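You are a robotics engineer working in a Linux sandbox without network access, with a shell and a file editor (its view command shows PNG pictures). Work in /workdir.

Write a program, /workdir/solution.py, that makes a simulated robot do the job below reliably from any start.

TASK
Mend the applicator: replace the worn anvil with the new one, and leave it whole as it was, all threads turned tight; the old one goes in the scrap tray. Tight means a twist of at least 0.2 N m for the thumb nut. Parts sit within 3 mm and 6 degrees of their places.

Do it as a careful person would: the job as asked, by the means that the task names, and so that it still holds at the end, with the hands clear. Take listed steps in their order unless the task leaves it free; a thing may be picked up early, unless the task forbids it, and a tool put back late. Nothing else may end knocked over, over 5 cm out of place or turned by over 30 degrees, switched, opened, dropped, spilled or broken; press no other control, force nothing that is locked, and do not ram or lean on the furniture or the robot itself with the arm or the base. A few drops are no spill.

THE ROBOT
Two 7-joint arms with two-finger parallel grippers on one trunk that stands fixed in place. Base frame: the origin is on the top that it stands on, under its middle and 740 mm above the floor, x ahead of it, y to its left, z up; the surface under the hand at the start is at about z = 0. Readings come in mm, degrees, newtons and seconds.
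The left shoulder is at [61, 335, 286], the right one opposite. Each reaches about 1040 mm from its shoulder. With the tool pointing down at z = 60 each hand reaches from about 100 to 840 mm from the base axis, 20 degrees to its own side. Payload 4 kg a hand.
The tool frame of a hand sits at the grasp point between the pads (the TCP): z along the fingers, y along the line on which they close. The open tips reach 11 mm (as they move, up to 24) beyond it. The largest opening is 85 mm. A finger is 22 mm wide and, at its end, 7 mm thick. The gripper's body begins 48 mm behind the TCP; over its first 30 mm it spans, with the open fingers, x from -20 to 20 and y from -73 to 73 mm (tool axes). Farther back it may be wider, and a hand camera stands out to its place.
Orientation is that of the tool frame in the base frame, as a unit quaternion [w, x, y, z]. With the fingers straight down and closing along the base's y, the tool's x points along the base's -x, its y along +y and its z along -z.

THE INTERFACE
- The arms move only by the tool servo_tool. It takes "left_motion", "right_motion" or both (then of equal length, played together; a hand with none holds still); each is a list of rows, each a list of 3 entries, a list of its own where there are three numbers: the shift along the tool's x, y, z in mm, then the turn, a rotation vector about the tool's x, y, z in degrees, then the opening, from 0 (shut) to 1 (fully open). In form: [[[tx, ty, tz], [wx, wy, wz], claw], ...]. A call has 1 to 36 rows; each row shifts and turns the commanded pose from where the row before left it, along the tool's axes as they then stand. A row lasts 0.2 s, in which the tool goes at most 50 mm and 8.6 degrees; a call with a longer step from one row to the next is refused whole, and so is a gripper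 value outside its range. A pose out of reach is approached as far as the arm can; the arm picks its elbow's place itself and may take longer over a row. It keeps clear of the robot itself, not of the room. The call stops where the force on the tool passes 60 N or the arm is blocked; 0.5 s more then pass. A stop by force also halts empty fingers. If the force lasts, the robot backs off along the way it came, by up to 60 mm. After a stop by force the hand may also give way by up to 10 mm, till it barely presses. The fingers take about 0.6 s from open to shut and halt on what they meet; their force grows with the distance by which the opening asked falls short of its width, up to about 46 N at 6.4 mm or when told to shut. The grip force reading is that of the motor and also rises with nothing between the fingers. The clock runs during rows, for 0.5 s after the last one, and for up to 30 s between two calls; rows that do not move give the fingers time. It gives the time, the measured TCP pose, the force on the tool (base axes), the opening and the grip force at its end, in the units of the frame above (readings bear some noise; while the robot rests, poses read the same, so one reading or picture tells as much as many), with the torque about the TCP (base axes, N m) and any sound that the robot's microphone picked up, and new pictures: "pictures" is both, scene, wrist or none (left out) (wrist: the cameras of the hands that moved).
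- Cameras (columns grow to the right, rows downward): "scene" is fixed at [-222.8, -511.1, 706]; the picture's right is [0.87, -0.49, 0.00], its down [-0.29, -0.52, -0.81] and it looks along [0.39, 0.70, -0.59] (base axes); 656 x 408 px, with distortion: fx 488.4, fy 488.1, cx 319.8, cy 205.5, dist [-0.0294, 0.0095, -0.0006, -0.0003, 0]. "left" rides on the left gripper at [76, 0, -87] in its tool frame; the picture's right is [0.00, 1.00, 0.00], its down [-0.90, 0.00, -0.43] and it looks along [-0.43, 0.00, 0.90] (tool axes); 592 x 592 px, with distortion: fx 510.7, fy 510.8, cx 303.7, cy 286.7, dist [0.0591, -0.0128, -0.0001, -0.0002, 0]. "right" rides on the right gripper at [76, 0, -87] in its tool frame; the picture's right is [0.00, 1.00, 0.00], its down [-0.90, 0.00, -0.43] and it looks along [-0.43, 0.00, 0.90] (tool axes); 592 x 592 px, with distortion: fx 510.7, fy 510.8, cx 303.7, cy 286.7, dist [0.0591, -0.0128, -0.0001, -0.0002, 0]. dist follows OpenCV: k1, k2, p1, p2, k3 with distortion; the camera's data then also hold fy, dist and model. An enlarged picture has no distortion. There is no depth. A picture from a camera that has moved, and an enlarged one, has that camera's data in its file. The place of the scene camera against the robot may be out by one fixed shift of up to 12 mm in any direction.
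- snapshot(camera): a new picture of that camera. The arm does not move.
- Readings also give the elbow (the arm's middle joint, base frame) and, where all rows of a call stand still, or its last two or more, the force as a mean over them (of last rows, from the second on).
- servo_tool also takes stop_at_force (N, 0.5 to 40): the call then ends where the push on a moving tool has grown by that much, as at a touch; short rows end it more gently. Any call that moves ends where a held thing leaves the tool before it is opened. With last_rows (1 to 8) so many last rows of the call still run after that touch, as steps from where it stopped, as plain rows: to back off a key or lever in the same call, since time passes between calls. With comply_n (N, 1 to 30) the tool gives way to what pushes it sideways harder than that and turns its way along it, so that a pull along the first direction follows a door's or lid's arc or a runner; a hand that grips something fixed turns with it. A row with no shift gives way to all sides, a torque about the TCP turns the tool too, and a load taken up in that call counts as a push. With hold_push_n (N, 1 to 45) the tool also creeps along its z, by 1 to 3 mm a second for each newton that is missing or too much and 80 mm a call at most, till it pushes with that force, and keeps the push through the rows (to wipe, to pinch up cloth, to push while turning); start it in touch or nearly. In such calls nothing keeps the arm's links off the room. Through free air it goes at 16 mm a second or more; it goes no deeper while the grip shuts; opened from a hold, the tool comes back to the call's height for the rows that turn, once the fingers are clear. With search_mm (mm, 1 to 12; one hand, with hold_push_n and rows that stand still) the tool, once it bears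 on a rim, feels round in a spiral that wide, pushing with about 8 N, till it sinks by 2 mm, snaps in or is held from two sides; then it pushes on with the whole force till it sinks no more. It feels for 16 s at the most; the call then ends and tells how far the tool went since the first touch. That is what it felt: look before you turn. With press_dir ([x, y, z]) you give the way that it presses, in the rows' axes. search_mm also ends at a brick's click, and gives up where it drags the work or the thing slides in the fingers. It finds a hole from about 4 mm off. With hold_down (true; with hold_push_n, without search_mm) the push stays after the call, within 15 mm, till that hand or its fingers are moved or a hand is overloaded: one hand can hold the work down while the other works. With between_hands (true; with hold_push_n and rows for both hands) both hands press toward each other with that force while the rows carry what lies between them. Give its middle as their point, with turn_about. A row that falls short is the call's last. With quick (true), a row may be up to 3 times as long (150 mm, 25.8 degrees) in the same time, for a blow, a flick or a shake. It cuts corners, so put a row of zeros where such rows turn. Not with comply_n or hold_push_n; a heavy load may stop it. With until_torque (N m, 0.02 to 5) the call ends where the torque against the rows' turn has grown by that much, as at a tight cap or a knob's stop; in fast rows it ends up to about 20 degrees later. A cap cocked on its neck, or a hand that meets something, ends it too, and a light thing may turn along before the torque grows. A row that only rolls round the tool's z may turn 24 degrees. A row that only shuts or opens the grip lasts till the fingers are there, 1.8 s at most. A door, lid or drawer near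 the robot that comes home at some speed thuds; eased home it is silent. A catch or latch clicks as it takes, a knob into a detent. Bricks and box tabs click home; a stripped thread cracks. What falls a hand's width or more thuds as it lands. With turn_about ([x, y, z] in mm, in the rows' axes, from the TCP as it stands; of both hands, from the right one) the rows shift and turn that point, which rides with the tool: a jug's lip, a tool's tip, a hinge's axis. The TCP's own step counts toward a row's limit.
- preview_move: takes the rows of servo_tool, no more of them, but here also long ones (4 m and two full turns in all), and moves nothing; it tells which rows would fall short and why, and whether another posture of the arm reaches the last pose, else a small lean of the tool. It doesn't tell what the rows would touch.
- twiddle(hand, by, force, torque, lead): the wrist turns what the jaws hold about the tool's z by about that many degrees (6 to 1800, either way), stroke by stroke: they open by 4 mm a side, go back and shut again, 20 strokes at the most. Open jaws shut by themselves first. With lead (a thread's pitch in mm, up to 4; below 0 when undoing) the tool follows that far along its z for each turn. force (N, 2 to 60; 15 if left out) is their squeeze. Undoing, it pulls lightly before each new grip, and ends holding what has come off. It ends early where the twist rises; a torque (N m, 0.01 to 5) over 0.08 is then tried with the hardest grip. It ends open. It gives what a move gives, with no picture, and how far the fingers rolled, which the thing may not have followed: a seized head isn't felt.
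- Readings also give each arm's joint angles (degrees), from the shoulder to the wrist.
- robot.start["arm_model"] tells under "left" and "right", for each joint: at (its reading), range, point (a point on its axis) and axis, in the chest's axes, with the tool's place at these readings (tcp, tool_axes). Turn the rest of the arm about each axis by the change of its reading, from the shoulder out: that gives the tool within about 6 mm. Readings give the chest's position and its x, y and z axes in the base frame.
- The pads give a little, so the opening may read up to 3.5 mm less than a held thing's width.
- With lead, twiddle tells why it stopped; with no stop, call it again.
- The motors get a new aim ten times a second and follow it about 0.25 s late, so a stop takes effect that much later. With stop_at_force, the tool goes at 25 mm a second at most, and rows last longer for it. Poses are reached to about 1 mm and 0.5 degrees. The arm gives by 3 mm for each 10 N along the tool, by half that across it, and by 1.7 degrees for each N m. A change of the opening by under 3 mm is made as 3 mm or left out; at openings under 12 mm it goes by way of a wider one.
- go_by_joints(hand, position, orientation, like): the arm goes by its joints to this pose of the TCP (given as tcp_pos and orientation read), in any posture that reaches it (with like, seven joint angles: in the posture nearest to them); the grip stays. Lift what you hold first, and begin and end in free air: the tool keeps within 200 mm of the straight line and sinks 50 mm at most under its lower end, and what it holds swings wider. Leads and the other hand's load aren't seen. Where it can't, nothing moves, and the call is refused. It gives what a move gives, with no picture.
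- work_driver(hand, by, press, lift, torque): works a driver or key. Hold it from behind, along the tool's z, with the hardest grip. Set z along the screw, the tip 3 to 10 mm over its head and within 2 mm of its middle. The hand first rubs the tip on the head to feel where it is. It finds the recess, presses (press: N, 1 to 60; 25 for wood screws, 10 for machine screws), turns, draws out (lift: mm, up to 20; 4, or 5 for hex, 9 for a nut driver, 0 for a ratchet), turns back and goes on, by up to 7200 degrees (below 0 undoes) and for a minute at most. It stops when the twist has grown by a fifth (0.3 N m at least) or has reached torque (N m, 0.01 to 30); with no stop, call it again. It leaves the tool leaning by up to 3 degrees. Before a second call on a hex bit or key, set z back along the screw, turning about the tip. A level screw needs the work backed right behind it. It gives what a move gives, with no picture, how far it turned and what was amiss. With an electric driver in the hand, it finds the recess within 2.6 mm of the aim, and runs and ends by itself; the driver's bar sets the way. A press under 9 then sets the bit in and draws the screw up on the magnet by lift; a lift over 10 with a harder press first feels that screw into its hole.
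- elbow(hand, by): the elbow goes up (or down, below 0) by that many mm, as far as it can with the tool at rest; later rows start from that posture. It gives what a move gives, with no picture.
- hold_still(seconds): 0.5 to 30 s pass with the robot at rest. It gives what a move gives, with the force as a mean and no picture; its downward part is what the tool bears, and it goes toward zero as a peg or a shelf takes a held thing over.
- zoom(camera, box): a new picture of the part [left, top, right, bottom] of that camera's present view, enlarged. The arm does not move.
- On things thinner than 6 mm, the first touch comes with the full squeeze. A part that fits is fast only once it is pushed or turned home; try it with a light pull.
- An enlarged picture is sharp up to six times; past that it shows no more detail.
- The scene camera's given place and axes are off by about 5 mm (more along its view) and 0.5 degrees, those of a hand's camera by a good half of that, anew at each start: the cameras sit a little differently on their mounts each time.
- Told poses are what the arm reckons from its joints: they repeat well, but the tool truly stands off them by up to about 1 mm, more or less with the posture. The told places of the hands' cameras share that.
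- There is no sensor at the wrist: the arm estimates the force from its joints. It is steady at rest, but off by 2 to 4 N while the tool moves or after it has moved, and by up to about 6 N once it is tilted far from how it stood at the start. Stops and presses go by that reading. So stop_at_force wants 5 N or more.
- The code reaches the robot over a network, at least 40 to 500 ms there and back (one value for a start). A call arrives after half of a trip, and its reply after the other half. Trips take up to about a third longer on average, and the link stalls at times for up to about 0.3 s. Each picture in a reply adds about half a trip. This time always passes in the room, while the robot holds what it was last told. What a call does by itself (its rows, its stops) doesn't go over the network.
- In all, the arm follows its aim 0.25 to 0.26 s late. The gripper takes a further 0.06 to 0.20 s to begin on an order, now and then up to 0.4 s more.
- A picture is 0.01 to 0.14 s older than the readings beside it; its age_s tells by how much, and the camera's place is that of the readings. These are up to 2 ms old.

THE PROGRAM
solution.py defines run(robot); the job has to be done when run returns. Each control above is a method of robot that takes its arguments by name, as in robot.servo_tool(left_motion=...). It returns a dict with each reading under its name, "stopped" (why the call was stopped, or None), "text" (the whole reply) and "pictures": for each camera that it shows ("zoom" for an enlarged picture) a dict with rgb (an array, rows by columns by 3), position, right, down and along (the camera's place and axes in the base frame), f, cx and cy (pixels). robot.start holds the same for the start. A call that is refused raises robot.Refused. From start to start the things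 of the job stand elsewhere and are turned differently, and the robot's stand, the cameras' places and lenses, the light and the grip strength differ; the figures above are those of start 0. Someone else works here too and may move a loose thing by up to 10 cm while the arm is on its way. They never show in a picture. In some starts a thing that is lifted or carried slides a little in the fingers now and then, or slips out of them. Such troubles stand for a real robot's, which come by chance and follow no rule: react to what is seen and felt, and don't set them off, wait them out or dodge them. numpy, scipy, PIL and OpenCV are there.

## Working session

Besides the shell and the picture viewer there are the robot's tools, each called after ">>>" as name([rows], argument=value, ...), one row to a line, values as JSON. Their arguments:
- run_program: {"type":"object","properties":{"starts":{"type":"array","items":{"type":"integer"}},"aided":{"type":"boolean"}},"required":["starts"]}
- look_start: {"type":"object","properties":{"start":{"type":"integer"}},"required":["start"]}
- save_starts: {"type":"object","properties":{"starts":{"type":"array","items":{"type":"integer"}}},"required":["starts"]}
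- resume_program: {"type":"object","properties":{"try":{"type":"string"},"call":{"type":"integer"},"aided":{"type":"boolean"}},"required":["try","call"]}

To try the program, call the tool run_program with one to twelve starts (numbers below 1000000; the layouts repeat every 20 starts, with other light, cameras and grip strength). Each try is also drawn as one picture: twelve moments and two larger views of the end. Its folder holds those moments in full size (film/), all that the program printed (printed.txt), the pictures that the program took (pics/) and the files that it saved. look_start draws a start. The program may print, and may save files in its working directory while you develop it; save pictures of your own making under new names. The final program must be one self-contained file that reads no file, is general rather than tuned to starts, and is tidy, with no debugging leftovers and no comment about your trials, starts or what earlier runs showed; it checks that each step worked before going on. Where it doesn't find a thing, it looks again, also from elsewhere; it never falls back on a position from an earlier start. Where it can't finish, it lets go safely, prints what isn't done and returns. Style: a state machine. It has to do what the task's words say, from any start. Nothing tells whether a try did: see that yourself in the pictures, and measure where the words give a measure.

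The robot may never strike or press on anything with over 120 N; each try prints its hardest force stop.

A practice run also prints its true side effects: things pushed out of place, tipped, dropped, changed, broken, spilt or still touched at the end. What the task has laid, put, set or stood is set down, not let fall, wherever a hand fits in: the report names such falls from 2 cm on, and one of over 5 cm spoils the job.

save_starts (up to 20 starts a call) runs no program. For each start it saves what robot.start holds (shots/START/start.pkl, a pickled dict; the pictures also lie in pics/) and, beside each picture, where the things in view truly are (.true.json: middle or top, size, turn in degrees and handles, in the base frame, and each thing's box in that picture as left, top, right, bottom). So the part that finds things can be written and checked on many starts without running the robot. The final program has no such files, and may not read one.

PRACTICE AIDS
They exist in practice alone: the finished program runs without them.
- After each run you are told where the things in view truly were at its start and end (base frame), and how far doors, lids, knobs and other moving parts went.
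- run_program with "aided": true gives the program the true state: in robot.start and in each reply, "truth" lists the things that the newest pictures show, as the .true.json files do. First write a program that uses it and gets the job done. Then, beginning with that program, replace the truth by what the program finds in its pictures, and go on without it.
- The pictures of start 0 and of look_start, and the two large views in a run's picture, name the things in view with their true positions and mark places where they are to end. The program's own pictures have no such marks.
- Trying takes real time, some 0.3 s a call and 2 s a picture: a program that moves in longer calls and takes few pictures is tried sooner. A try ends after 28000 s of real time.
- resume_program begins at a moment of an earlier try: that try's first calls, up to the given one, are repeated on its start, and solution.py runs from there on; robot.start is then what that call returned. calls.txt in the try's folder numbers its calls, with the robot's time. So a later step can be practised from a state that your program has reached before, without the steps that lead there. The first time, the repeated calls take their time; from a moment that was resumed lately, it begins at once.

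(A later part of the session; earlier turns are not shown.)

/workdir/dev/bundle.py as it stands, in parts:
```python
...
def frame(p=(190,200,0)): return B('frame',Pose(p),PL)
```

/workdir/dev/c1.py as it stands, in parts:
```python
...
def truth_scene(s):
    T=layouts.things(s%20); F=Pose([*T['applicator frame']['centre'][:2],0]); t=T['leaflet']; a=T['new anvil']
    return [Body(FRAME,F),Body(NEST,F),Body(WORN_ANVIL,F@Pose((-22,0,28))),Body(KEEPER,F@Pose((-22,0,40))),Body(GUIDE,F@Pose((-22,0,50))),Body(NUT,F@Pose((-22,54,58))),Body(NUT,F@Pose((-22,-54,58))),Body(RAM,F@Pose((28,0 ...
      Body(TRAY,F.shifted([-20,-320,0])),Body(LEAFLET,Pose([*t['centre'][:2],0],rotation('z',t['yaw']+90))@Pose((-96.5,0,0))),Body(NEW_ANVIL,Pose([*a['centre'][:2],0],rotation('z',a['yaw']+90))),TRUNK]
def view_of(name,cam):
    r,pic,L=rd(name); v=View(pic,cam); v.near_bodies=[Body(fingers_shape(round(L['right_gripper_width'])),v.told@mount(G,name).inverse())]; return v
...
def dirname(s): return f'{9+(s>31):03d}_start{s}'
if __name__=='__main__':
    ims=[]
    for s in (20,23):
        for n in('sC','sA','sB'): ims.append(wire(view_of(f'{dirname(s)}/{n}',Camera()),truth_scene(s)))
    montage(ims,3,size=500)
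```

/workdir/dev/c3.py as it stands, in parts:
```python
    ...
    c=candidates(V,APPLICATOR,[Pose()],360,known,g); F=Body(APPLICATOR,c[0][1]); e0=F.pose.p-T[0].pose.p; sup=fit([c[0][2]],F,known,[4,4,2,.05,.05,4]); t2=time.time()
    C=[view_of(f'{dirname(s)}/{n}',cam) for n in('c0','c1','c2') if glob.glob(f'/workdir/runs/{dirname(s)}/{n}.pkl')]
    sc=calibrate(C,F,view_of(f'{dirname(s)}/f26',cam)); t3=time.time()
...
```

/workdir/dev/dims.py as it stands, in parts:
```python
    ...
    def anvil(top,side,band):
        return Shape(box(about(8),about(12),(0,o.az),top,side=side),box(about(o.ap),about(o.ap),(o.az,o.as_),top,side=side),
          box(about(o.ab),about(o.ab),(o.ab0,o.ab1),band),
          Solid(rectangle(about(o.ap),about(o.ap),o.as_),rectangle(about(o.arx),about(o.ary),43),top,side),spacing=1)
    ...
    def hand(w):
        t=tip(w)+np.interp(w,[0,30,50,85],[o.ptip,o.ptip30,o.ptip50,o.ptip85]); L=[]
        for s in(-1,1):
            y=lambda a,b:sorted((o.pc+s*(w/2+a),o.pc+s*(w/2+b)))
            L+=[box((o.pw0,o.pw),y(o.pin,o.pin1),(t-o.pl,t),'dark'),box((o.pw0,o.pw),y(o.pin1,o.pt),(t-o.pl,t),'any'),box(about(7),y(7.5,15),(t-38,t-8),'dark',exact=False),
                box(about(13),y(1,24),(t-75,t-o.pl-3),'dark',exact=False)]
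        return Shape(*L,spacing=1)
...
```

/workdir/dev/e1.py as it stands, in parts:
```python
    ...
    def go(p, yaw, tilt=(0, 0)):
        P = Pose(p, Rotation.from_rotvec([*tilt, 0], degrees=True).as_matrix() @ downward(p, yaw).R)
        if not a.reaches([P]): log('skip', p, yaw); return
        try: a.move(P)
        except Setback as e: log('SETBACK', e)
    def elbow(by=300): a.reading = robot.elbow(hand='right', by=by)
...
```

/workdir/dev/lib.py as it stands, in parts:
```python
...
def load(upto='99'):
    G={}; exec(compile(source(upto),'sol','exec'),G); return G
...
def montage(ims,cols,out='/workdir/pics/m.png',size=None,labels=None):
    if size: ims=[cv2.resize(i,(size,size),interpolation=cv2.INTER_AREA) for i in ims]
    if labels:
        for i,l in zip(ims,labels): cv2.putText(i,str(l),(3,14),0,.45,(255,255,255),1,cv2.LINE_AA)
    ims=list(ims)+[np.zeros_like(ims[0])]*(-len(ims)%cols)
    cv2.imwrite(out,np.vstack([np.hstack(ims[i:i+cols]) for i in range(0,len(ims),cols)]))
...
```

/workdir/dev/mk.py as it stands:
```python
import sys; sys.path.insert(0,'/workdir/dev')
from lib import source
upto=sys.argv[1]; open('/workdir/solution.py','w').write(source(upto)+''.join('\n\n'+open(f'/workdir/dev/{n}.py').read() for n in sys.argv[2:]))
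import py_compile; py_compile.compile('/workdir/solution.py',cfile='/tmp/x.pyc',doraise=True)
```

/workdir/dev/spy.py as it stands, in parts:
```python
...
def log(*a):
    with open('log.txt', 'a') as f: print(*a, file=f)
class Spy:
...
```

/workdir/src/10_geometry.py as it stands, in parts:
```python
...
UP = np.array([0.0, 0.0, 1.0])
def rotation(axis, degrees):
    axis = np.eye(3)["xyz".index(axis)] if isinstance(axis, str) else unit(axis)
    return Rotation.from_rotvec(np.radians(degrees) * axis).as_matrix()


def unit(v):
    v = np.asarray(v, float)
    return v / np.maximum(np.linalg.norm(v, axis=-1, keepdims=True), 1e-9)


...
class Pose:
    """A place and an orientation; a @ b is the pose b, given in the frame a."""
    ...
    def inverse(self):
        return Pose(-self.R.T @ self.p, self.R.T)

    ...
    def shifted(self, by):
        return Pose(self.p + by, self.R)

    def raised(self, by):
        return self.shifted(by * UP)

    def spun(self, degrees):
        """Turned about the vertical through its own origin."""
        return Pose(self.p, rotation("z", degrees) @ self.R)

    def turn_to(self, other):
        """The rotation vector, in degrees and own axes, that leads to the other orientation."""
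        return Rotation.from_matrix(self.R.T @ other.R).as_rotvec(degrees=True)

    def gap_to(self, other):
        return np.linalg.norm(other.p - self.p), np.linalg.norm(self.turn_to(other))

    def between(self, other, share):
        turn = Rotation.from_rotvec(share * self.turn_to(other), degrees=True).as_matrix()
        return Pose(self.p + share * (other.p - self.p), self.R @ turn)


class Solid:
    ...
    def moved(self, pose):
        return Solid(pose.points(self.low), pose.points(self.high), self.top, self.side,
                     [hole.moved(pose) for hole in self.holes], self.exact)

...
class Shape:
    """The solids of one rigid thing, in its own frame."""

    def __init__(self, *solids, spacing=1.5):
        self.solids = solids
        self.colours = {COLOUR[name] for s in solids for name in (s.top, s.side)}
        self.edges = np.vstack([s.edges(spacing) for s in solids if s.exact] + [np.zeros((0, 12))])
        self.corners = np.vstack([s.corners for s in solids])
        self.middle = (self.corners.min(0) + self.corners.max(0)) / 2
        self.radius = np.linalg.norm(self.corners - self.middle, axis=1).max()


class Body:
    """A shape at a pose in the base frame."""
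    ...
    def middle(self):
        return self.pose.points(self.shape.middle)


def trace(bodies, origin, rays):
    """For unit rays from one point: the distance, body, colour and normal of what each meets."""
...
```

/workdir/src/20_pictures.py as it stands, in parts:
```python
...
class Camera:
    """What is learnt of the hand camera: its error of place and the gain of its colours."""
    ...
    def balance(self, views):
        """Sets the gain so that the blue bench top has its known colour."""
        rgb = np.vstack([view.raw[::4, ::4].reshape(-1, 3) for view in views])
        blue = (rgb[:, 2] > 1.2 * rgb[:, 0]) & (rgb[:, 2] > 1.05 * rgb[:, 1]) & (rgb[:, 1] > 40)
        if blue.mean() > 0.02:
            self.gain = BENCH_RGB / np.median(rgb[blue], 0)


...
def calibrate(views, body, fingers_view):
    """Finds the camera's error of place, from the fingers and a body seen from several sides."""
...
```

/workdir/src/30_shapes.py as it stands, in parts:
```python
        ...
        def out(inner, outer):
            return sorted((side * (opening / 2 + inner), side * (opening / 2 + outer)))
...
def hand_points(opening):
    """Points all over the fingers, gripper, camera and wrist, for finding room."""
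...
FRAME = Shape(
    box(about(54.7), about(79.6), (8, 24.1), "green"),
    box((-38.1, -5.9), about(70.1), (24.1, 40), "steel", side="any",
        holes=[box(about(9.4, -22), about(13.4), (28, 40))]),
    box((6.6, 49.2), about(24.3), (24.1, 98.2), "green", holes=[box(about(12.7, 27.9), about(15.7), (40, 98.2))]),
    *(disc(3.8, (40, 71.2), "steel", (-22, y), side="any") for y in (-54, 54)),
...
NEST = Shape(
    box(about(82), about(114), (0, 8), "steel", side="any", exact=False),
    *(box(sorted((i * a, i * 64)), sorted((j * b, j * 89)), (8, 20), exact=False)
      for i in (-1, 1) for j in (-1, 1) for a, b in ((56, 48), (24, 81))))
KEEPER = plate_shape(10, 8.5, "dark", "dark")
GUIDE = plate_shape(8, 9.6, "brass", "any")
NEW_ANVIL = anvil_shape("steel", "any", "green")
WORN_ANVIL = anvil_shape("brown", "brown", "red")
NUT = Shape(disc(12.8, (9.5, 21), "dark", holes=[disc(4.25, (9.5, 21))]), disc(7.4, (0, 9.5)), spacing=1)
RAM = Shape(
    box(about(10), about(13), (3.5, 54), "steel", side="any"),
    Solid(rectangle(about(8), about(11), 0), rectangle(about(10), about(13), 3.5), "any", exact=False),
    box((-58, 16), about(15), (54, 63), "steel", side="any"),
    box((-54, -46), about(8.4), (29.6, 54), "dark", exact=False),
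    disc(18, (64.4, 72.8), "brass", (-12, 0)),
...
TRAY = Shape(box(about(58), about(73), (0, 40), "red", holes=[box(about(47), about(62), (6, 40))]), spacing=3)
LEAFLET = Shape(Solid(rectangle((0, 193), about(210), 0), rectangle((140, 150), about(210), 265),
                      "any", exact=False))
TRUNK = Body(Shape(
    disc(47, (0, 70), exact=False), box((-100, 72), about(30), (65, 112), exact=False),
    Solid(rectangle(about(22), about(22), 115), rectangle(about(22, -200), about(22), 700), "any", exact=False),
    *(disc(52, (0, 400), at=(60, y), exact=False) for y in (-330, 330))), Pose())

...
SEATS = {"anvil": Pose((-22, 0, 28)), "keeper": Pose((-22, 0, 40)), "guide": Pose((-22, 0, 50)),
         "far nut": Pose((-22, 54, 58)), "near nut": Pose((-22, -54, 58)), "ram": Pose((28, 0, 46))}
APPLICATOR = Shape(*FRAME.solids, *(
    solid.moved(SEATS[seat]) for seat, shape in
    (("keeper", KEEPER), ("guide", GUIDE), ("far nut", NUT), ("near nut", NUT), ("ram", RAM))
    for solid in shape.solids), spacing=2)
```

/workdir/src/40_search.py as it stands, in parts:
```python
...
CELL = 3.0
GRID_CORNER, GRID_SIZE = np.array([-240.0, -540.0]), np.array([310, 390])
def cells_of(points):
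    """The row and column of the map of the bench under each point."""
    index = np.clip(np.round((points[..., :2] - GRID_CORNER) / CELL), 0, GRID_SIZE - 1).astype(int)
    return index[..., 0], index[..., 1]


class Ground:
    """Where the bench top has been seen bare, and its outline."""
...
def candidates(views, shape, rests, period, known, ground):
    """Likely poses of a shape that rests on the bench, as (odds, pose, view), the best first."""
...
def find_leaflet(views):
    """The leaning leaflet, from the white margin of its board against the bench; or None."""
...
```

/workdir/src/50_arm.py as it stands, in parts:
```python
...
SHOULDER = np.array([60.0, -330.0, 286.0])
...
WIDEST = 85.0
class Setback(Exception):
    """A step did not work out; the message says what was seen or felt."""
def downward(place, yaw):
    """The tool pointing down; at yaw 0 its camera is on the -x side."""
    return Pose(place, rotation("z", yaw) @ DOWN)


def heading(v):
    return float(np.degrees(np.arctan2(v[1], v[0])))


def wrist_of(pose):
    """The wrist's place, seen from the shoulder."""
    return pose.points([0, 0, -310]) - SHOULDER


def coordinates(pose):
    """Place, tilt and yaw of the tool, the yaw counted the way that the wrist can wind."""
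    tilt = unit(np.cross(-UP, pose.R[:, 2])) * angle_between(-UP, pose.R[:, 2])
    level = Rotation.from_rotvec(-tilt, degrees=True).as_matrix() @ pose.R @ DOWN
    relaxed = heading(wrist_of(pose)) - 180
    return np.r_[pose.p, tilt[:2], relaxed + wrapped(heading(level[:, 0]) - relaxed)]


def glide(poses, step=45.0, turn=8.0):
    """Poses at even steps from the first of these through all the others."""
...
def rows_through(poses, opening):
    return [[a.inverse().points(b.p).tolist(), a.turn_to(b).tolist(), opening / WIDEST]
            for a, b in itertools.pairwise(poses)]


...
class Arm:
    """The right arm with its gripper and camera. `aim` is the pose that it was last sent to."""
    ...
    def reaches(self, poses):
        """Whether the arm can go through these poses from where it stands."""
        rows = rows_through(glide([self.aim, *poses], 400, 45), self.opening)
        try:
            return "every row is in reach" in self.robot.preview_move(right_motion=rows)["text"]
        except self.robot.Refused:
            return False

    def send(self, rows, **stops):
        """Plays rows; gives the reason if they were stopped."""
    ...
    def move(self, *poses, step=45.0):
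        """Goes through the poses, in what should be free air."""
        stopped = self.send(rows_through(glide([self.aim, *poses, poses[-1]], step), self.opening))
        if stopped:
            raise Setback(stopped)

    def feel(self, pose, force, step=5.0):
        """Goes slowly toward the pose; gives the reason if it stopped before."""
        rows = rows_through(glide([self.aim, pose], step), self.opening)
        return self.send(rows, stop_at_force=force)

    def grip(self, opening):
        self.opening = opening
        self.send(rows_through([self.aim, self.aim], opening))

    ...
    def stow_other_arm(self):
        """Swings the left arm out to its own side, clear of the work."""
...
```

```bash
cd /workdir && python - <<'EOF'
import re
p='src/10_geometry.py'; s=open(p).read()
s=s.replace('''    """The solids of one rigid thing, in its own frame."""

    def __init__(self, *solids, spacing=1.5):
        self.solids = solids
''','''    """The solids of one rigid thing, in its own frame; the hand keeps `berth` mm from it."""

    def __init__(self, *solids, spacing=1.5, berth=6):
        self.solids, self.berth = solids, berth
        self.outline = np.vstack([s.outline(10) for s in solids])
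''')
s=s.replace('''        return Pose(self.p + share * (other.p - self.p), self.R @ turn)
''','''        return Pose(self.p + share * (other.p - self.p), self.R @ turn)
''')
open(p,'w').write(s)
p='src/30_shapes.py'; s=open(p).read()
s=s.replace('''                      "any", exact=False))
TRUNK''','''                      "any", exact=False), berth=15)
TRUNK''')
s=s.replace('''for y in (-330, 330))), Pose())''','''for y in (-330, 330)), berth=12), Pose())''')
open(p,'w').write(s)
EOF
cat > src/60_planning.py <<'EOF'
# ---------------------------------------------------------------- parts, grasps and room

PITCH = 1.25
HOVER = Pose((0, 0, -45))


@dataclasses.dataclass
class Kind:
    """How one sort of part is handled."""

    shape: Shape
    width: float  # where the pads hold it
    opening: float  # of the jaws on their way in
    grasps: list  # tool poses, in the part's frame, that have room at its seat
    period: int  # degrees after which it looks the same
    mouth: float  # height in the frame at which it comes free of its seat
    rest: Pose = Pose()  # how it stands on the bench


def anvil_kind(shape):
    grasps = [Pose((0, 0, 44), rotation("y", -lean)) @ downward((0, 0, 0), yaw)
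              for lean in (0, 15, 30) for yaw in (0, 180)]
    return Kind(shape, 13.8, 30, grasps, 180, 40)


def plate_kind(shape):
    return Kind(shape, 32, 39, [downward((0, -41, 25.7), -90)], 180, 71.2)


NUT_KIND = Kind(NUT, 25.6, 33, [downward((0, 0, 33), yaw) for yaw in (-150, -180, -120, -210)], 15, 71.2)
RAM_KIND = Kind(RAM, 17.8, 38, [downward((-12, 0, 98), yaw) for yaw in (-90, -270)], 360, 98.2,
                Pose((0, 0, 3.3), rotation("y", -32)))
KINDS = {"worn anvil": anvil_kind(WORN_ANVIL), "new anvil": anvil_kind(NEW_ANVIL),
         "keeper": plate_kind(KEEPER), "guide": plate_kind(GUIDE),
         "far nut": NUT_KIND, "near nut": NUT_KIND, "ram": RAM_KIND}


class Part(Body):
    """A part of the applicator; `where` is "seat", "bench", "hand" or "tray"."""

    def __init__(self, name, pose, where):
        self.name, self.kind, self.where = name, KINDS[name], where
        self.seat = SEATS["anvil" if "anvil" in name else name]
        super().__init__(self.kind.shape, pose)


def in_easy_reach(tool):
    wrist = wrist_of(tool)
    wound = coordinates(tool)[5] - heading(wrist) + 180
    return np.hypot(*wrist[:2]) > 272 and np.linalg.norm(wrist) < 715 and abs(wound) < 145


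def relief(body):
    """The body's height over each cell of the map, widened by its berth."""
    corners = np.array(cells_of(body.pose.points(body.shape.corners)))
    cells = np.stack(np.meshgrid(*map(np.arange, corners.min(1), corners.max(1) + 1)), -1).reshape(-1, 2)
    above = body.middle + 1e5 * UP
    rays = unit(np.c_[cells * CELL + GRID_CORNER, np.zeros(len(cells))] - above)
    heights = np.zeros(GRID_SIZE, np.float32)
    heights[tuple(cells.T)] = np.maximum(0, above[2] + trace([body], above, rays)[0] * rays[:, 2] + 3)
    return widened(heights, body.shape.berth)


def widened(grid, mm):
    return cv2.dilate(grid, cv2.getStructuringElement(cv2.MORPH_ELLIPSE, (2 * round(mm / CELL) + 1,) * 2))


class Room:
    """The free space above a set of bodies."""

    def __init__(self, bodies):
        self.heights = np.max([relief(body) for body in bodies], 0)

    def clears(self, points):
        return bool(np.all(points[:, 2] > self.heights[cells_of(points)] - 2))

    def admits(self, tool, opening):
        """Whether the open hand can come to this pose along its fingers."""
        return all(self.clears(pose.points(hand_points(opening))) and in_easy_reach(pose)
                   for pose in (tool, tool @ HOVER))


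def parking_places(part, ground, bodies, near, shunned):
    """Poses on bare bench, the best first: near a point, with room round them, and apart from
    the shunned bodies, to which the hand has yet to go."""
    taken = (np.max([relief(body) for body in bodies], 0) > 0) | ~ground.bare
    slack = cv2.distanceTransform(np.uint8(~taken), cv2.DIST_L2, 5) * CELL
    spots = np.argwhere(slack[::4, ::4] > 10) * 4 * CELL + GRID_CORNER
    poses, costs = [], []
    for yaw in range(-180, 180, 15 if part.kind.period > 15 else 45):
        rest = Pose(R=rotation("z", yaw)) @ part.kind.rest
        rest = rest.shifted(-rest.points(part.shape.middle) * [1, 1, 0])
        outline = rest.points(part.shape.outline)
        points = spots[:, None] + outline[:, :2]
        room = slack[cells_of(points)].min(1)
        cost = np.linalg.norm(spots - near[:2], axis=1) + 0.4 * abs(yaw) + 8 * np.maximum(0, 20 - room)
        for body in shunned:
            gap = np.linalg.norm(points - body.middle[:2], axis=2).min(1) - body.shape.radius
            cost += 10 * np.maximum(0, 20 + outline[:, 2].max() / 2 - gap)
        poses += [rest.shifted([*spot, 0]) for spot in spots[room >= 5]]
        costs += list(cost[room >= 5])
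    return [poses[k] for k in np.argsort(costs)]


def tray_places(tray):
    """Poses of an anvil on the tray's floor, those nearest to its middle first."""
    spots = sorted(itertools.product((0, -10, 10, -20, 20), (0, -12, 12, -24, 24, -35, 35)),
                   key=np.linalg.norm)
    return [tray.pose @ Pose((*spot, 6), rotation("z", yaw)) for spot in spots for yaw in range(0, 360, 15)]
EOF
cat > src/70_cell.py <<'EOF'
# ---------------------------------------------------------------- what the robot knows of the bench

LOOKOUTS = [downward(place, yaw) for place, yaw in (
    ((230, 230, 340), 0), ((210, 50, 340), -90), ((200, 170, 340), -175),
    ((130, 90, 340), -215), ((120, 20, 340), -20), ((190, 230, 340), -110), ((250, -20, 340), -150))]
ON_BENCH = (3, 3, 0.4, 0.05, 0.05, 5)
IN_NEST = (1, 1, 0.7, 0.05, 0.05, 0.6)
IN_SEAT = (0.7, 0.7, 0.4, 0.2, 0.2, 1)
IN_HAND = (1.5, 0.3, 0.5, 0.3, 1.5, 1.5)


class Cell:
    """The things on the bench, and the ways of looking at them and moving among them."""

    def __init__(self, arm):
        self.arm, self.parts, self.held, self.hold = arm, {}, None, None
        self.fixtures, self.ground, self.frame, self.tray = [TRUNK], None, None, None

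    def bodies(self, *without):
        """Everything known that is not in the hand."""
        return [body for body in (*self.fixtures, *self.parts.values())
                if body is not self.held and body not in without]

    def seated(self):
        return [part for part in self.parts.values() if part.where == "seat"]

    def room_for(self, part, at_seat):
        """The room for handling a part; at its seat, its grasps are known to clear the applicator."""
        return Room(self.bodies(part, *([self.frame, *self.seated()] if at_seat else [])))

    def look(self, body=None, margin=12):
        view = self.arm.look(body.middle, body.shape.radius + margin) if body else self.arm.look()
        if self.held:
            self.held.pose = self.arm.aim @ self.hold
            view.near_bodies.append(Body(self.held.shape, self.held.pose))
        return view

    def sees(self, view, body, spread, axes=Pose()):
        """Fits the body to the picture; says whether it is there. If not, its pose is kept."""
        trial, others = Body(body.shape, body.pose), self.bodies(body)
        support = fit([view], trial, others, spread, axes)
        colours = agreement([view], trial, others)
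        if support < 0.25 or colours < 0.3:
            return False
        body.pose = trial.pose
        return True

    def sees_frame(self, view):
        """Fits the frame to the picture, and with it all that sits in it."""
        seated = self.seated()
        whole = Body(Shape(*FRAME.solids, *(solid.moved(self.frame.pose.inverse() @ part.pose)
                                            for part in seated for solid in part.shape.solids)),
                     self.frame.pose)
        if fit([view], whole, self.bodies(self.frame, *seated), IN_NEST) < 0.2:
            return False
        shift = whole.pose @ self.frame.pose.inverse()
        for body in (self.frame, *seated):
            body.pose = shift @ body.pose
        return True

    def sees_held(self, view):
        """Fits the held part to the picture, and notes how it lies in the hand."""
        in_view = view.near_bodies.pop()
        found = self.sees(view, self.held, IN_HAND, self.arm.aim)
        self.hold = self.arm.aim.inverse() @ self.held.pose
        view.near_bodies.append(Body(in_view.shape, self.held.pose))
        return found

    def route(self, goal):
        """Poses that lead up, across and down to the goal, clear of everything; or None."""
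        start, room = self.arm.aim, Room(self.bodies())
        points = hand_points(round(self.arm.opening))
        if self.held:
            points = np.vstack([points, self.hold.points(self.held.shape.outline)])
        hubs = [None, (170, 60), (200, 160), (130, 110)]
        for height, hub in itertools.product((170, 220, 280, 340), hubs):
            across = [pose.raised(max(0, height - pose.p[2])) for pose in (start, goal)]
            if hub:
                across[1:1] = [Pose((*hub, max(height, 220)), pose.R) for pose in across]
            clear = all(room.clears(pose.points(points) - 12 * UP) for pose in glide(across, 15, 6))
            if clear and self.arm.reaches([*across, goal]):
                return [*across, across[-1], goal]
        return None

    def travel(self, goal):
        route = self.route(goal)
        if route is None:
            raise Setback("no clear way leads to the next pose")
        self.arm.move(*route)
        self.arm.lift_elbow()

    def lookouts(self):
        """Goes from one high viewpoint to the next, and yields a picture from each."""
        for pose in sorted(LOOKOUTS[:3], key=lambda pose: self.arm.aim.gap_to(pose)[1]) + LOOKOUTS[3:]:
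            route = self.route(pose)
            if route:
                self.arm.move(*route)
                yield self.look()

    def find(self, body, rests, period):
        """Searches the bench for a body; says whether it was found."""
        known = self.bodies(body)
        for view in self.lookouts():
            for odds, pose, _ in candidates([view], body.shape, rests, period, known, self.ground)[:3]:
                if odds < 0.25:
                    break
                close = self.look(Body(body.shape, pose), 25)
                for odds, pose, _ in candidates([close], body.shape, rests, period, known, self.ground)[:2]:
                    body.pose = pose
                    if odds > 0.4 and self.sees(close, body, ON_BENCH):
                        return True
        return False

    def survey(self):
        """Finds the leaflet, the applicator and the bare bench, and calibrates the camera."""
        views = []
        for view in self.lookouts():
            views.append(view)
            if len(views) < 3:
                continue
            self.arm.camera.balance(views)
            self.ground, leaflet = Ground(views), find_leaflet(views)
            self.fixtures = [TRUNK, leaflet] if leaflet else [TRUNK]
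            found = candidates(views, APPLICATOR, [Pose()], 360, self.fixtures, self.ground)
            if leaflet and found and found[0][0] > 1:
                break
        else:
            raise Setback("the applicator or its leaflet is not to be seen")
        _, pose, view = found[0]
        applicator = Body(APPLICATOR, pose)
        fit([view], applicator, self.fixtures, (4, 4, 2, 0.05, 0.05, 4))
        self.calibrate_on(applicator)
        self.frame = Body(FRAME, applicator.pose)
        self.fixtures += [self.frame, Body(NEST, applicator.pose)]
        for name in KINDS.keys() - {"new anvil"}:
            self.parts[name] = part = Part(name, Pose(), "seat")
            part.pose = self.frame.pose @ part.seat

    def calibrate_on(self, applicator):
        self.arm.grip(26)
        fingers_view = self.arm.look(self.arm.aim.p, 33)
        self.arm.grip(WIDEST)
        views, target = [], applicator.pose.points((0, 0, 55))
        for yaws in ((-180, -200), (-100, -120), (10, -15, -40)):
            for yaw in yaws:
                camera = downward((0, 0, 0), yaw) @ self.arm.mount
                route = self.route(downward(target - camera.points((0, 0, 290)), yaw))
                if route:
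                    self.arm.move(*route)
                    views.append(self.arm.look(target, 110))
                    break
        if len(views) < 2 or calibrate(views, applicator, fingers_view) < 0.35:
            raise Setback("the camera could not be calibrated on the applicator")
EOF
cat > src/80_job.py <<'EOF'
# ---------------------------------------------------------------- the job

COVERS = ["keeper", "guide", "far nut", "near nut", "ram"]


class Job:
    """The state machine. Each state is a method that gives the next state, or None at the end."""

    def __init__(self, robot):
        self.robot, self.arm = robot, Arm(robot)
        self.cell = Cell(self.arm)
        self.part = self.destination = self.grasp = self.goal = None
        self.setbacks = 0

    def run(self):
        state = self.prepare
        while state:
            try:
                state = state()
            except (Setback, self.robot.Refused) as trouble:
                print(f"{state.__name__}: {trouble}")
                state = self.recover

    # Getting ready

    def prepare(self):
        self.arm.stow_other_arm()
        self.arm.move(self.arm.aim.raised(max(0, 360 - self.arm.aim.p[2])))
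        return self.survey

    def survey(self):
        cell = self.cell
        cell.survey()
        cell.tray, anvil = Body(TRAY, Pose()), Part("new anvil", Pose(), "bench")
        if not cell.find(cell.tray, [Pose()], 180):
            raise Setback("the scrap tray is not to be seen")
        cell.fixtures.append(cell.tray)
        if not cell.find(anvil, [Pose()], 180):
            raise Setback("the new anvil is not to be seen")
        cell.parts[anvil.name] = anvil
        return self.choose

    def choose(self):
        """Picks the next part to move: off from the top down, then on from the bottom up."""
        parts = self.cell.parts
        if parts["worn anvil"].where != "tray":
            moves = [(name, "bench") for name in COVERS[::-1] if parts[name].where == "seat"]
            moves.append(("worn anvil", "tray"))
        else:
            moves = [(name, "seat") for name in ["new anvil", *COVERS] if parts[name].where != "seat"]
        if not moves:
            return self.finish
        self.part, self.destination = parts[moves[0][0]], moves[0][1]
        return self.plan

    # Taking a part

    def plan(self):
        """Chooses a grasp that suits both ends of the move, or else a way to a better place."""
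        part = self.part
        for destination, period in ((self.destination, part.kind.period), ("bench", min(part.kind.period, 90))):
            room = self.cell.room_for(part, part.where == "seat")
            spins = [0] if part.where == "seat" else range(0, 360, period)
            for grasp, spin in itertools.product(part.kind.grasps, spins):
                pose = part.pose @ Pose(R=rotation("z", spin))
                tool = pose @ grasp
                if (room.admits(tool, part.kind.opening) and self.cell.route(tool @ HOVER)
                        and self.arm.reaches([*self.cell.route(tool @ HOVER), tool])
                        and self.place_for(grasp, destination)):
                    part.pose, self.grasp, self.destination = pose, grasp, destination
                    return self.approach
        raise Setback(f"no grasp of the {part.name} has room")

    def place_for(self, grasp, destination):
        """The part's pose at a destination that the hand can reach with this grasp; or None."""
        cell, part = self.cell, self.part
        if destination == "seat":
            places = [cell.frame.pose @ part.seat]
        elif destination == "tray":
            places = tray_places(cell.tray)
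        else:
            shunned = [body for body in (cell.tray, cell.parts["new anvil"]) if body is not part]
            places = parking_places(part, cell.ground, cell.bodies(part), cell.frame.pose.p, shunned)
        room = cell.room_for(part, destination == "seat")
        fitting = (place for place in places if room.admits(place @ grasp, part.kind.opening))
        for place in itertools.islice(fitting, 0, 60, 6):
            tool = place @ grasp
            over = Pose((170, 60, 220), tool.R)
            if self.arm.reaches([Pose(over.p, self.arm.aim.R), over, tool.raised(120), tool, tool @ HOVER]):
                return place
        return None

    def approach(self):
        cell, part = self.cell, self.part
        self.arm.opening = part.kind.opening
        cell.travel(part.pose @ self.grasp @ HOVER)
        expected = part.pose
        if part.where == "seat":
            view = cell.look(part, 45)
            found = cell.sees_frame(view) and cell.sees(view, part, IN_SEAT)
        else:
            found = cell.sees(cell.look(part), part, ON_BENCH)
        if not found:
            raise Setback(f"the {part.name} is not where it was")
        distance, angle = expected.gap_to(part.pose)
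        return self.plan if distance > 8 or angle > 12 else self.take

    def take(self):
        part, arm = self.part, self.arm
        tool = part.pose @ self.grasp
        arm.move(tool @ HOVER, tool @ Pose((0, 0, -28)))
        if arm.feel(tool, 12) > 1.5:
            raise Setback(f"the fingers met something on their way to the {part.name}")
        if part.where == "seat" and part.kind is NUT_KIND:
            return self.unscrew
        return self.lift

    def stroke_ends(self):
        """The least and the greatest yaw at which the hand has room round the nut."""
        arm, room = self.arm, self.cell.room_for(self.part, True)
        ends = []
        for way in (-1, 1):
            turns = itertools.takewhile(lambda turn: room.admits(arm.aim.spun(turn), NUT_KIND.opening),
                                        way * np.arange(0, 130, 12))
            ends.append(next((turn for turn in list(turns)[::-1] if arm.reaches([arm.aim.spun(turn)])), 0))
        if ends[1] - ends[0] < 30:
            raise Setback("the hand has no room to turn the nut")
        return ends

    def unscrew(self):
        arm, part = self.arm, self.part
        back, forth = self.stroke_ends()
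        stroke, turned, grip = forth - back, 0, NUT_KIND.width - 3.5
        arm.twist([(NUT_KIND.opening, 0, back)])
        while turned < 12 * 360:
            arm.twist([(grip, 0, stroke)])
            turned += stroke
            if turned > 6.3 * 360:
                held = arm.aim
                if arm.feel(held.raised(5), 10) < 1:
                    part.pose = arm.aim @ self.grasp.inverse()
                    return self.lift
                arm.move(held)
            arm.twist([(NUT_KIND.opening, PITCH * stroke / 360, -stroke)])
        raise Setback(f"the {part.name} does not come off")

    def lift(self):
        cell, part, arm = self.cell, self.part, self.arm
        arm.grip(0)
        if abs(arm.width - part.kind.width) > 3:
            raise Setback(f"the fingers closed to {arm.width:.0f} mm on the {part.name}")
        rise = 15
        if part.where == "seat":
            rise = cell.frame.pose.p[2] + part.kind.mouth + 8 - part.pose.p[2]
        cell.held, cell.hold, part.where = part, self.grasp.inverse(), "hand"
        if arm.feel(arm.aim.raised(rise), 30) > 2:
            raise Setback(f"the {part.name} is held fast")
        if not cell.sees_held(cell.look(part)):
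            raise Setback(f"the {part.name} is not to be seen in the hand")
        return self.carry

    # Putting it somewhere

    def carry(self):
        cell, part = self.cell, self.part
        self.goal = self.place_for(cell.hold.inverse(), self.destination)
        if self.goal is None:
            raise Setback(f"the hand cannot bring the {part.name} to the {self.destination}")
        above = {"bench": 20, "tray": 50, "seat": part.kind.mouth + 8 - part.seat.p[2]}[self.destination]
        cell.travel(self.goal.raised(above) @ cell.hold.inverse())
        return self.insert if self.destination == "seat" else self.set_down

    def set_down(self):
        cell, part, arm = self.cell, self.part, self.arm
        if not cell.sees_held(cell.look(part)):
            raise Setback(f"the {part.name} is not to be seen in the hand")
        short = arm.feel(self.goal.raised(-4) @ cell.hold.inverse(), 8, slack=7)
        if short > 9:
            raise Setback(f"the {part.name} met something above the {self.destination}")
        return self.release

    def insert(self):
        cell, part, arm = self.cell, self.part, self.arm
        above = part.kind.mouth + 4 - part.seat.p[2]
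        depth = 7 if part.kind is NUT_KIND else 0
        for nudge in ((0, 0), (0, 0), (0, 0.8), (0, -0.8), (0.8, 0), (-0.8, 0)):
            for _ in range(3):
                view = cell.look(part, 45)
                if not cell.sees_held(view) or not cell.sees_frame(view):
                    raise Setback(f"the {part.name} and its seat are not both to be seen")
                self.goal = cell.frame.pose @ part.seat.shifted((*nudge, depth))
                tool = self.goal @ cell.hold.inverse()
                distance, angle = arm.aim.gap_to(tool.raised(above - depth))
                if distance < 0.5 and angle < 0.4:
                    break
                arm.move(tool.raised(above - depth))
            if arm.feel(tool.raised(-3), 12, slack=5) < 5:
                return self.screw_on if part.kind is NUT_KIND else self.release
            arm.move(tool.raised(above - depth))
        raise Setback(f"the {part.name} does not go into its seat")

    def screw_on(self):
        arm, part = self.arm, self.part
        back, forth = self.stroke_ends()
        stroke, turned, grip = forth - back, -back, NUT_KIND.width - 1.5
        arm.twist([(0, -1, back)])
        while turned < 10 * 360:
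            arm.twist([(NUT_KIND.opening, -PITCH * stroke / 360, stroke)])
            turned += stroke
            arm.grip(grip)
            if arm.twist([(grip, 0, -stroke)], until_torque=0.35):
                self.goal = self.cell.frame.pose @ part.seat
                return self.release
        raise Setback(f"the {part.name} does not get tight")

    def release(self):
        cell, part, arm = self.cell, self.part, self.arm
        part.pose = self.goal
        arm.grip(part.kind.opening)
        cell.held, part.where = None, self.destination
        arm.move(arm.aim @ HOVER, step=20)
        if part.where == "seat":
            view = cell.look(part, 45)
            found = cell.sees_frame(view) and cell.sees(view, part, IN_SEAT)
        else:
            found = cell.sees(cell.look(part), part, ON_BENCH)
        if not found:
            raise Setback(f"the {part.name} is not where it was put")
        return self.choose

    # Ending

    def recover(self):
        return None

    def finish(self):
        self.cell.travel(LOOKOUTS[1])
        print("The new anvil is in, the applicator is whole and the worn anvil is in the tray.")


def run(robot):
    Job(robot).run()
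EOF
python - <<'EOF'
p='/workdir/src/50_arm.py'; s=open(p).read()
old=s[s.index('    def feel('):s.index('    def grip(')]
new='''    def feel(self, pose, force, slack=1.0):
        """Goes slowly toward the pose till it bears on something; gives the mm that are left.

        The force reading may stop it in free air, so a stop counts only within `slack` of the
        pose, or where a second try gets no farther.
        """
        left = np.linalg.norm(pose.p - self.aim.p)
        for _ in range(6):
            rows = rows_through(glide([self.aim, pose], 5), self.opening)
            stopped = self.send(rows, stop_at_force=force)
            if stopped and "force" not in stopped:
                raise Setback(stopped)
            before, left = left, np.linalg.norm(pose.p - self.aim.p)
            if left < slack or left > before - 0.7:
                break
        return left

    def twist(self, strokes, step=24.0, **stops):
        """Plays strokes of (opening, mm up, degrees anticlockwise); says whether a stop was met."""
        rows = []
        for self.opening, rise, turn in strokes:
            count, claw = int(np.ceil(abs(turn) / step)), self.opening / WIDEST
            rows += [[[0, 0, 0], [0, 0, 0], claw], [[0, 0, -float(rise)], [0, 0, 0], claw]]
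            rows += [[[0, 0, 0], [0, 0, -float(turn) / count], claw] for _ in range(count)]
        stopped = self.send(rows, **stops)
        if stopped and not stops:
            raise Setback(stopped)
        return bool(stopped)

    def lift_elbow(self):
        """Brings the elbow back up if it has drifted to the side, where it might meet the room."""
        across = unit(np.cross(UP, wrist_of(self.aim)))
        if abs((self.reading["right_elbow"] - SHOULDER) @ across) > 110:
            self.reading = self.robot.elbow(hand="right", by=300)

'''
s=s.replace(old,new); open(p,'w').write(s)
p='/workdir/src/00_head.py'; s=open(p).read()
if 'dataclasses' not in s: s='import dataclasses\n'+s
open(p,'w').write(s)
EOF
cat > dev/dbg.py <<'EOF'
# ---- dev only: tracing
TRUTH = {'worn anvil': 'worn anvil', 'new anvil': 'new anvil', 'keeper': 'anvil keeper', 'guide': 'terminal guide', 'far nut': 'thumb nut', 'near nut': 'thumb nut', 'ram': 'applicator ram'}
SHAPES = {id(v): k for k, v in globals().items() if isinstance(v, Shape)}
def pstr(P):
    return f'{P.p} yaw {heading(P.R[:, 0]):.2f} tilt {np.degrees(P.R[:2, 2])}'
_fit, _agreement = fit, agreement
def fit(views, body, others, spread, axes=Pose()):
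    before = body.pose; s = _fit(views, body, others, spread, axes)
    d = Pose(before.points(body.shape.middle), axes.R).inverse().points(body.middle); r = axes.R.T @ before.R @ before.turn_to(body.pose)
    log(f'    fit {SHAPES.get(id(body.shape), "?")} sup {s:.2f} moved {np.round(d, 2).tolist()} {np.round(r, 2).tolist()} ->', pstr(body.pose))
    return s
def agreement(views, body, others):
    a = _agreement(views, body, others); log(f'    agree {a:.2f}'); return a
def dump(job, name):
    c, a = job.cell, job.arm; P = lambda p: None if p is None else (p.p, p.R)
    d = dict(state=name, call=job.robot.n, parts={n: (P(p.pose), p.where) for n, p in c.parts.items()}, held=c.held and c.held.name, hold=P(c.hold),
             fixtures=[(SHAPES.get(id(b.shape)), P(b.pose)) for b in c.fixtures[1:]], bare=c.ground and np.packbits(c.ground.bare), bench=c.ground and np.packbits(c.ground.bench),
             error=P(a.camera.error), gain=a.camera.gain, mount=P(a.mount), aim=P(a.aim), opening=a.opening, lens={k: v for k, v in a.lens.items() if k != 'rgb'},
             part=job.part and job.part.name, destination=job.destination, grasp=P(job.grasp), goal=P(job.goal))
    pickle.dump(d, open(f's{job.robot.n:04d}_{name}.pkl', 'wb'))
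def traced(name, f):
    def state(job, *a):
        log(f'== {name} {job.part and job.part.name} -> {job.destination} (call {job.robot.n}, real {time.time() - job.robot.t0:.0f})')
        if job.part:
            T = [t for t in job.robot.truth if t['name'] == TRUTH[job.part.name] and 'centre' in t]
            if T:
                t = min(T, key=lambda t: np.linalg.norm(t['centre'] - job.part.middle)); log('   TRUE', t['centre'], (t['yaw'] + 270) % 360 - 180, t['tilt'], 'mine', job.part.middle)
        dump(job, name)
        try: return f(job, *a)
        except Setback as e:
            log('!! SETBACK', name, e); raise
    state.__name__ = name; return state
for _n in STATES:
    if hasattr(Job, _n): setattr(Job, _n, traced(_n, getattr(Job, _n)))
def run(robot):
    job = Job(Spy(robot))
    if 'RESUME' in globals(): resume(job)
    else: job.run()
EOF
cat >> dev/spy.py <<'EOF'
STATES = 'prepare survey choose plan approach take unscrew lift carry set_down insert screw_on tighten release recover search inspect finish give_up'.split()
EOF
python dev/mk.py 99 spy dbg && python - <<'EOF'
import sys; sys.path.insert(0,'/workdir/dev')
from lib import *
G=load(); print(len(G['hand_points'](33)), {k:len(v.outline) for k,v in G.items() if isinstance(v,G['Shape'])})
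EOF
```

```text
528 {'FRAME': 824, 'NEST': 424, 'KEEPER': 200, 'GUIDE': 200, 'NEW_ANVIL': 92, 'WORN_ANVIL': 92, 'NUT': 140, 'RAM': 312, 'TRAY': 132, 'LEAFLET': 330, 'APPLICATOR': 1816}
```

```bash
cd /workdir && cat > dev/p1.py <<'EOF'
import sys; sys.path.insert(0,'/workdir/dev')
import c1, time
from c1 import truth_scene, view_of, dirname
from lib import *
G=load(); globals().update({k:v for k,v in G.items() if not k.startswith('__')})
class FakeArm:
    def __init__(s): s.aim=downward((200,60,340),-90); s.opening=85
    def reaches(s,poses): return True
def scene(s):
    T=truth_scene(s); job=Job.__new__(Job); job.arm=FakeArm(); c=job.cell=Cell(job.arm); cam=c1.Camera()
    V=[view_of(f'{dirname(s)}/{n}',cam) for n in('sC','sA','sB') if glob.glob(f'/workdir/runs/{dirname(s)}/{n}.pkl')]; cam.balance(V); c.ground=c1.Ground(V)
    P=lambda b:Pose(b.pose.p,b.pose.R)
    c.frame=Body(FRAME,P(T[0])); c.tray=Body(TRAY,P(T[8])); c.fixtures=[TRUNK,Body(LEAFLET,P(T[9])),c.frame,Body(NEST,P(T[0])),c.tray]
    for n in KINDS:
        p=c.parts[n]=Part(n,Pose(),'seat'); p.pose=c.frame.pose@p.seat
    c.parts['new anvil'].pose=P(T[10]); c.parts['new anvil'].where='bench'
    return job
def draw(job,label):
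    c=job.cell; h=Room(c.bodies()).heights; im=np.full((*h.shape,3),255,np.uint8); im[~c.ground.bare]=(200,200,255); im[h>0]=np.clip(220-h[h>0,None]*1.5,0,255)
    for n,p in c.parts.items():
        if p.where!='seat':
            r,k=cells_of(p.pose.points(p.shape.outline)); im[r,k]={'ram':(255,0,0),'guide':(0,160,255),'keeper':(0,0,0),'new anvil':(0,200,0),'worn anvil':(0,0,255)}.get(n,(200,0,200))
    im=im[50:230,80:330][::-1,::-1].copy(); im=cv2.resize(im,None,fx=1.5,fy=1.5,interpolation=cv2.INTER_NEAREST); cv2.putText(im,label,(3,14),0,.5,(0,0,200),1); return im
if __name__=='__main__':
  for s in map(int,sys.argv[1:]):
    job=scene(s); c=job.cell; out=[]; t0=time.time(); im=None
    try:
        for k in range(16):
            if job.choose()==job.finish: break
            want=job.destination; job.arm.opening=job.part.kind.opening; job.plan(); p=job.part; tool=p.pose@job.grasp; job.arm.aim=tool
            c.held,c.hold,p.where=p,job.grasp.inverse(),'hand'; goal=job.place_for(job.grasp,job.destination); job.arm.aim=tool.raised(50)
            assert c.route(goal.raised(40)@job.grasp),'route'
            p.pose,p.where,c.held=goal,job.destination,None; job.arm.aim=goal@job.grasp@HOVER
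            if 'anvil' in p.name: a,b=coordinates(tool),coordinates(goal@job.grasp); out.append(f'{p.name[:3]}>{job.destination} lean{np.hypot(*a[3:5]):.0f} y{a[5]:.0f}>{b[5]:.0f}')
            if p.where=='tray': im=draw(job,str(s%20))
    except (Setback,AssertionError) as e: out.append('FAIL '+job.part.name+' '+str(e))
    cv2.imwrite(f'/tmp/plan{s%20:02d}.png',draw(job,str(s%20)) if im is None else im); print(s%20,'%.0fs'%(time.time()-t0),'; '.join(out),flush=True)
EOF
export OMP_NUM_THREADS=1; (python dev/p1.py 20 21 22 23 24 25 26 27 28 29 & python dev/p1.py 30 31 32 33 34 35 36 37 38 39; wait) 2>&1 | sort -n; rm -f pics/m.png; python -c "
import sys; sys.path.insert(0,'dev')
from lib import *
montage([cv2.imread(f) for f in sorted(glob.glob('/tmp/plan*.png'))],4)"
```

```text
0 5s wor>tray lean0 y-0>-90; FAIL new anvil no grasp of the new anvil has room
1 8s wor>tray lean0 y-0>-90; new>seat lean0 y-112>-0
2 8s wor>tray lean0 y-0>-90; new>seat lean0 y-180>-0
3 4s FAIL keeper route
4 6s wor>tray lean0 y-0>-90; new>seat lean0 y-172>-0
5 4s wor>tray lean0 y-0>-90; FAIL new anvil no grasp of the new anvil has room
6 5s wor>tray lean15 y0>-120; FAIL new anvil no grasp of the new anvil has room
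7 10s wor>tray lean30 y0>-150; new>seat lean0 y-199>0
8 5s wor>tray lean0 y-0>-90; new>seat lean0 y14>-0
9 6s wor>tray lean0 y-0>-90; new>seat lean0 y47>-0
10 8s wor>tray lean15 y0>-120; new>seat lean15 y-131>0
11 7s wor>tray lean15 y0>-135; new>seat lean30 y21>-180
12 6s wor>tray lean0 y-0>-90; new>seat lean0 y21>-0
13 6s wor>tray lean15 y0>-120; new>seat lean0 y-197>-0
14 3s wor>tray lean0 y-0>-90; FAIL new anvil no grasp of the new anvil has room
15 5s wor>tray lean15 y0>-135; new>seat lean0 y9>0
16 6s wor>tray lean15 y0>-135; new>bench lean0 y-171>-0; new>seat lean0 y-0>0
17 6s wor>tray lean15 y0>-120; FAIL new anvil no grasp of the new anvil has room
18 8s wor>tray lean0 y-0>-90; new>seat lean0 y-102>-0
19 5s wor>tray lean0 y-0>-90; new>seat lean0 y14>-0
```

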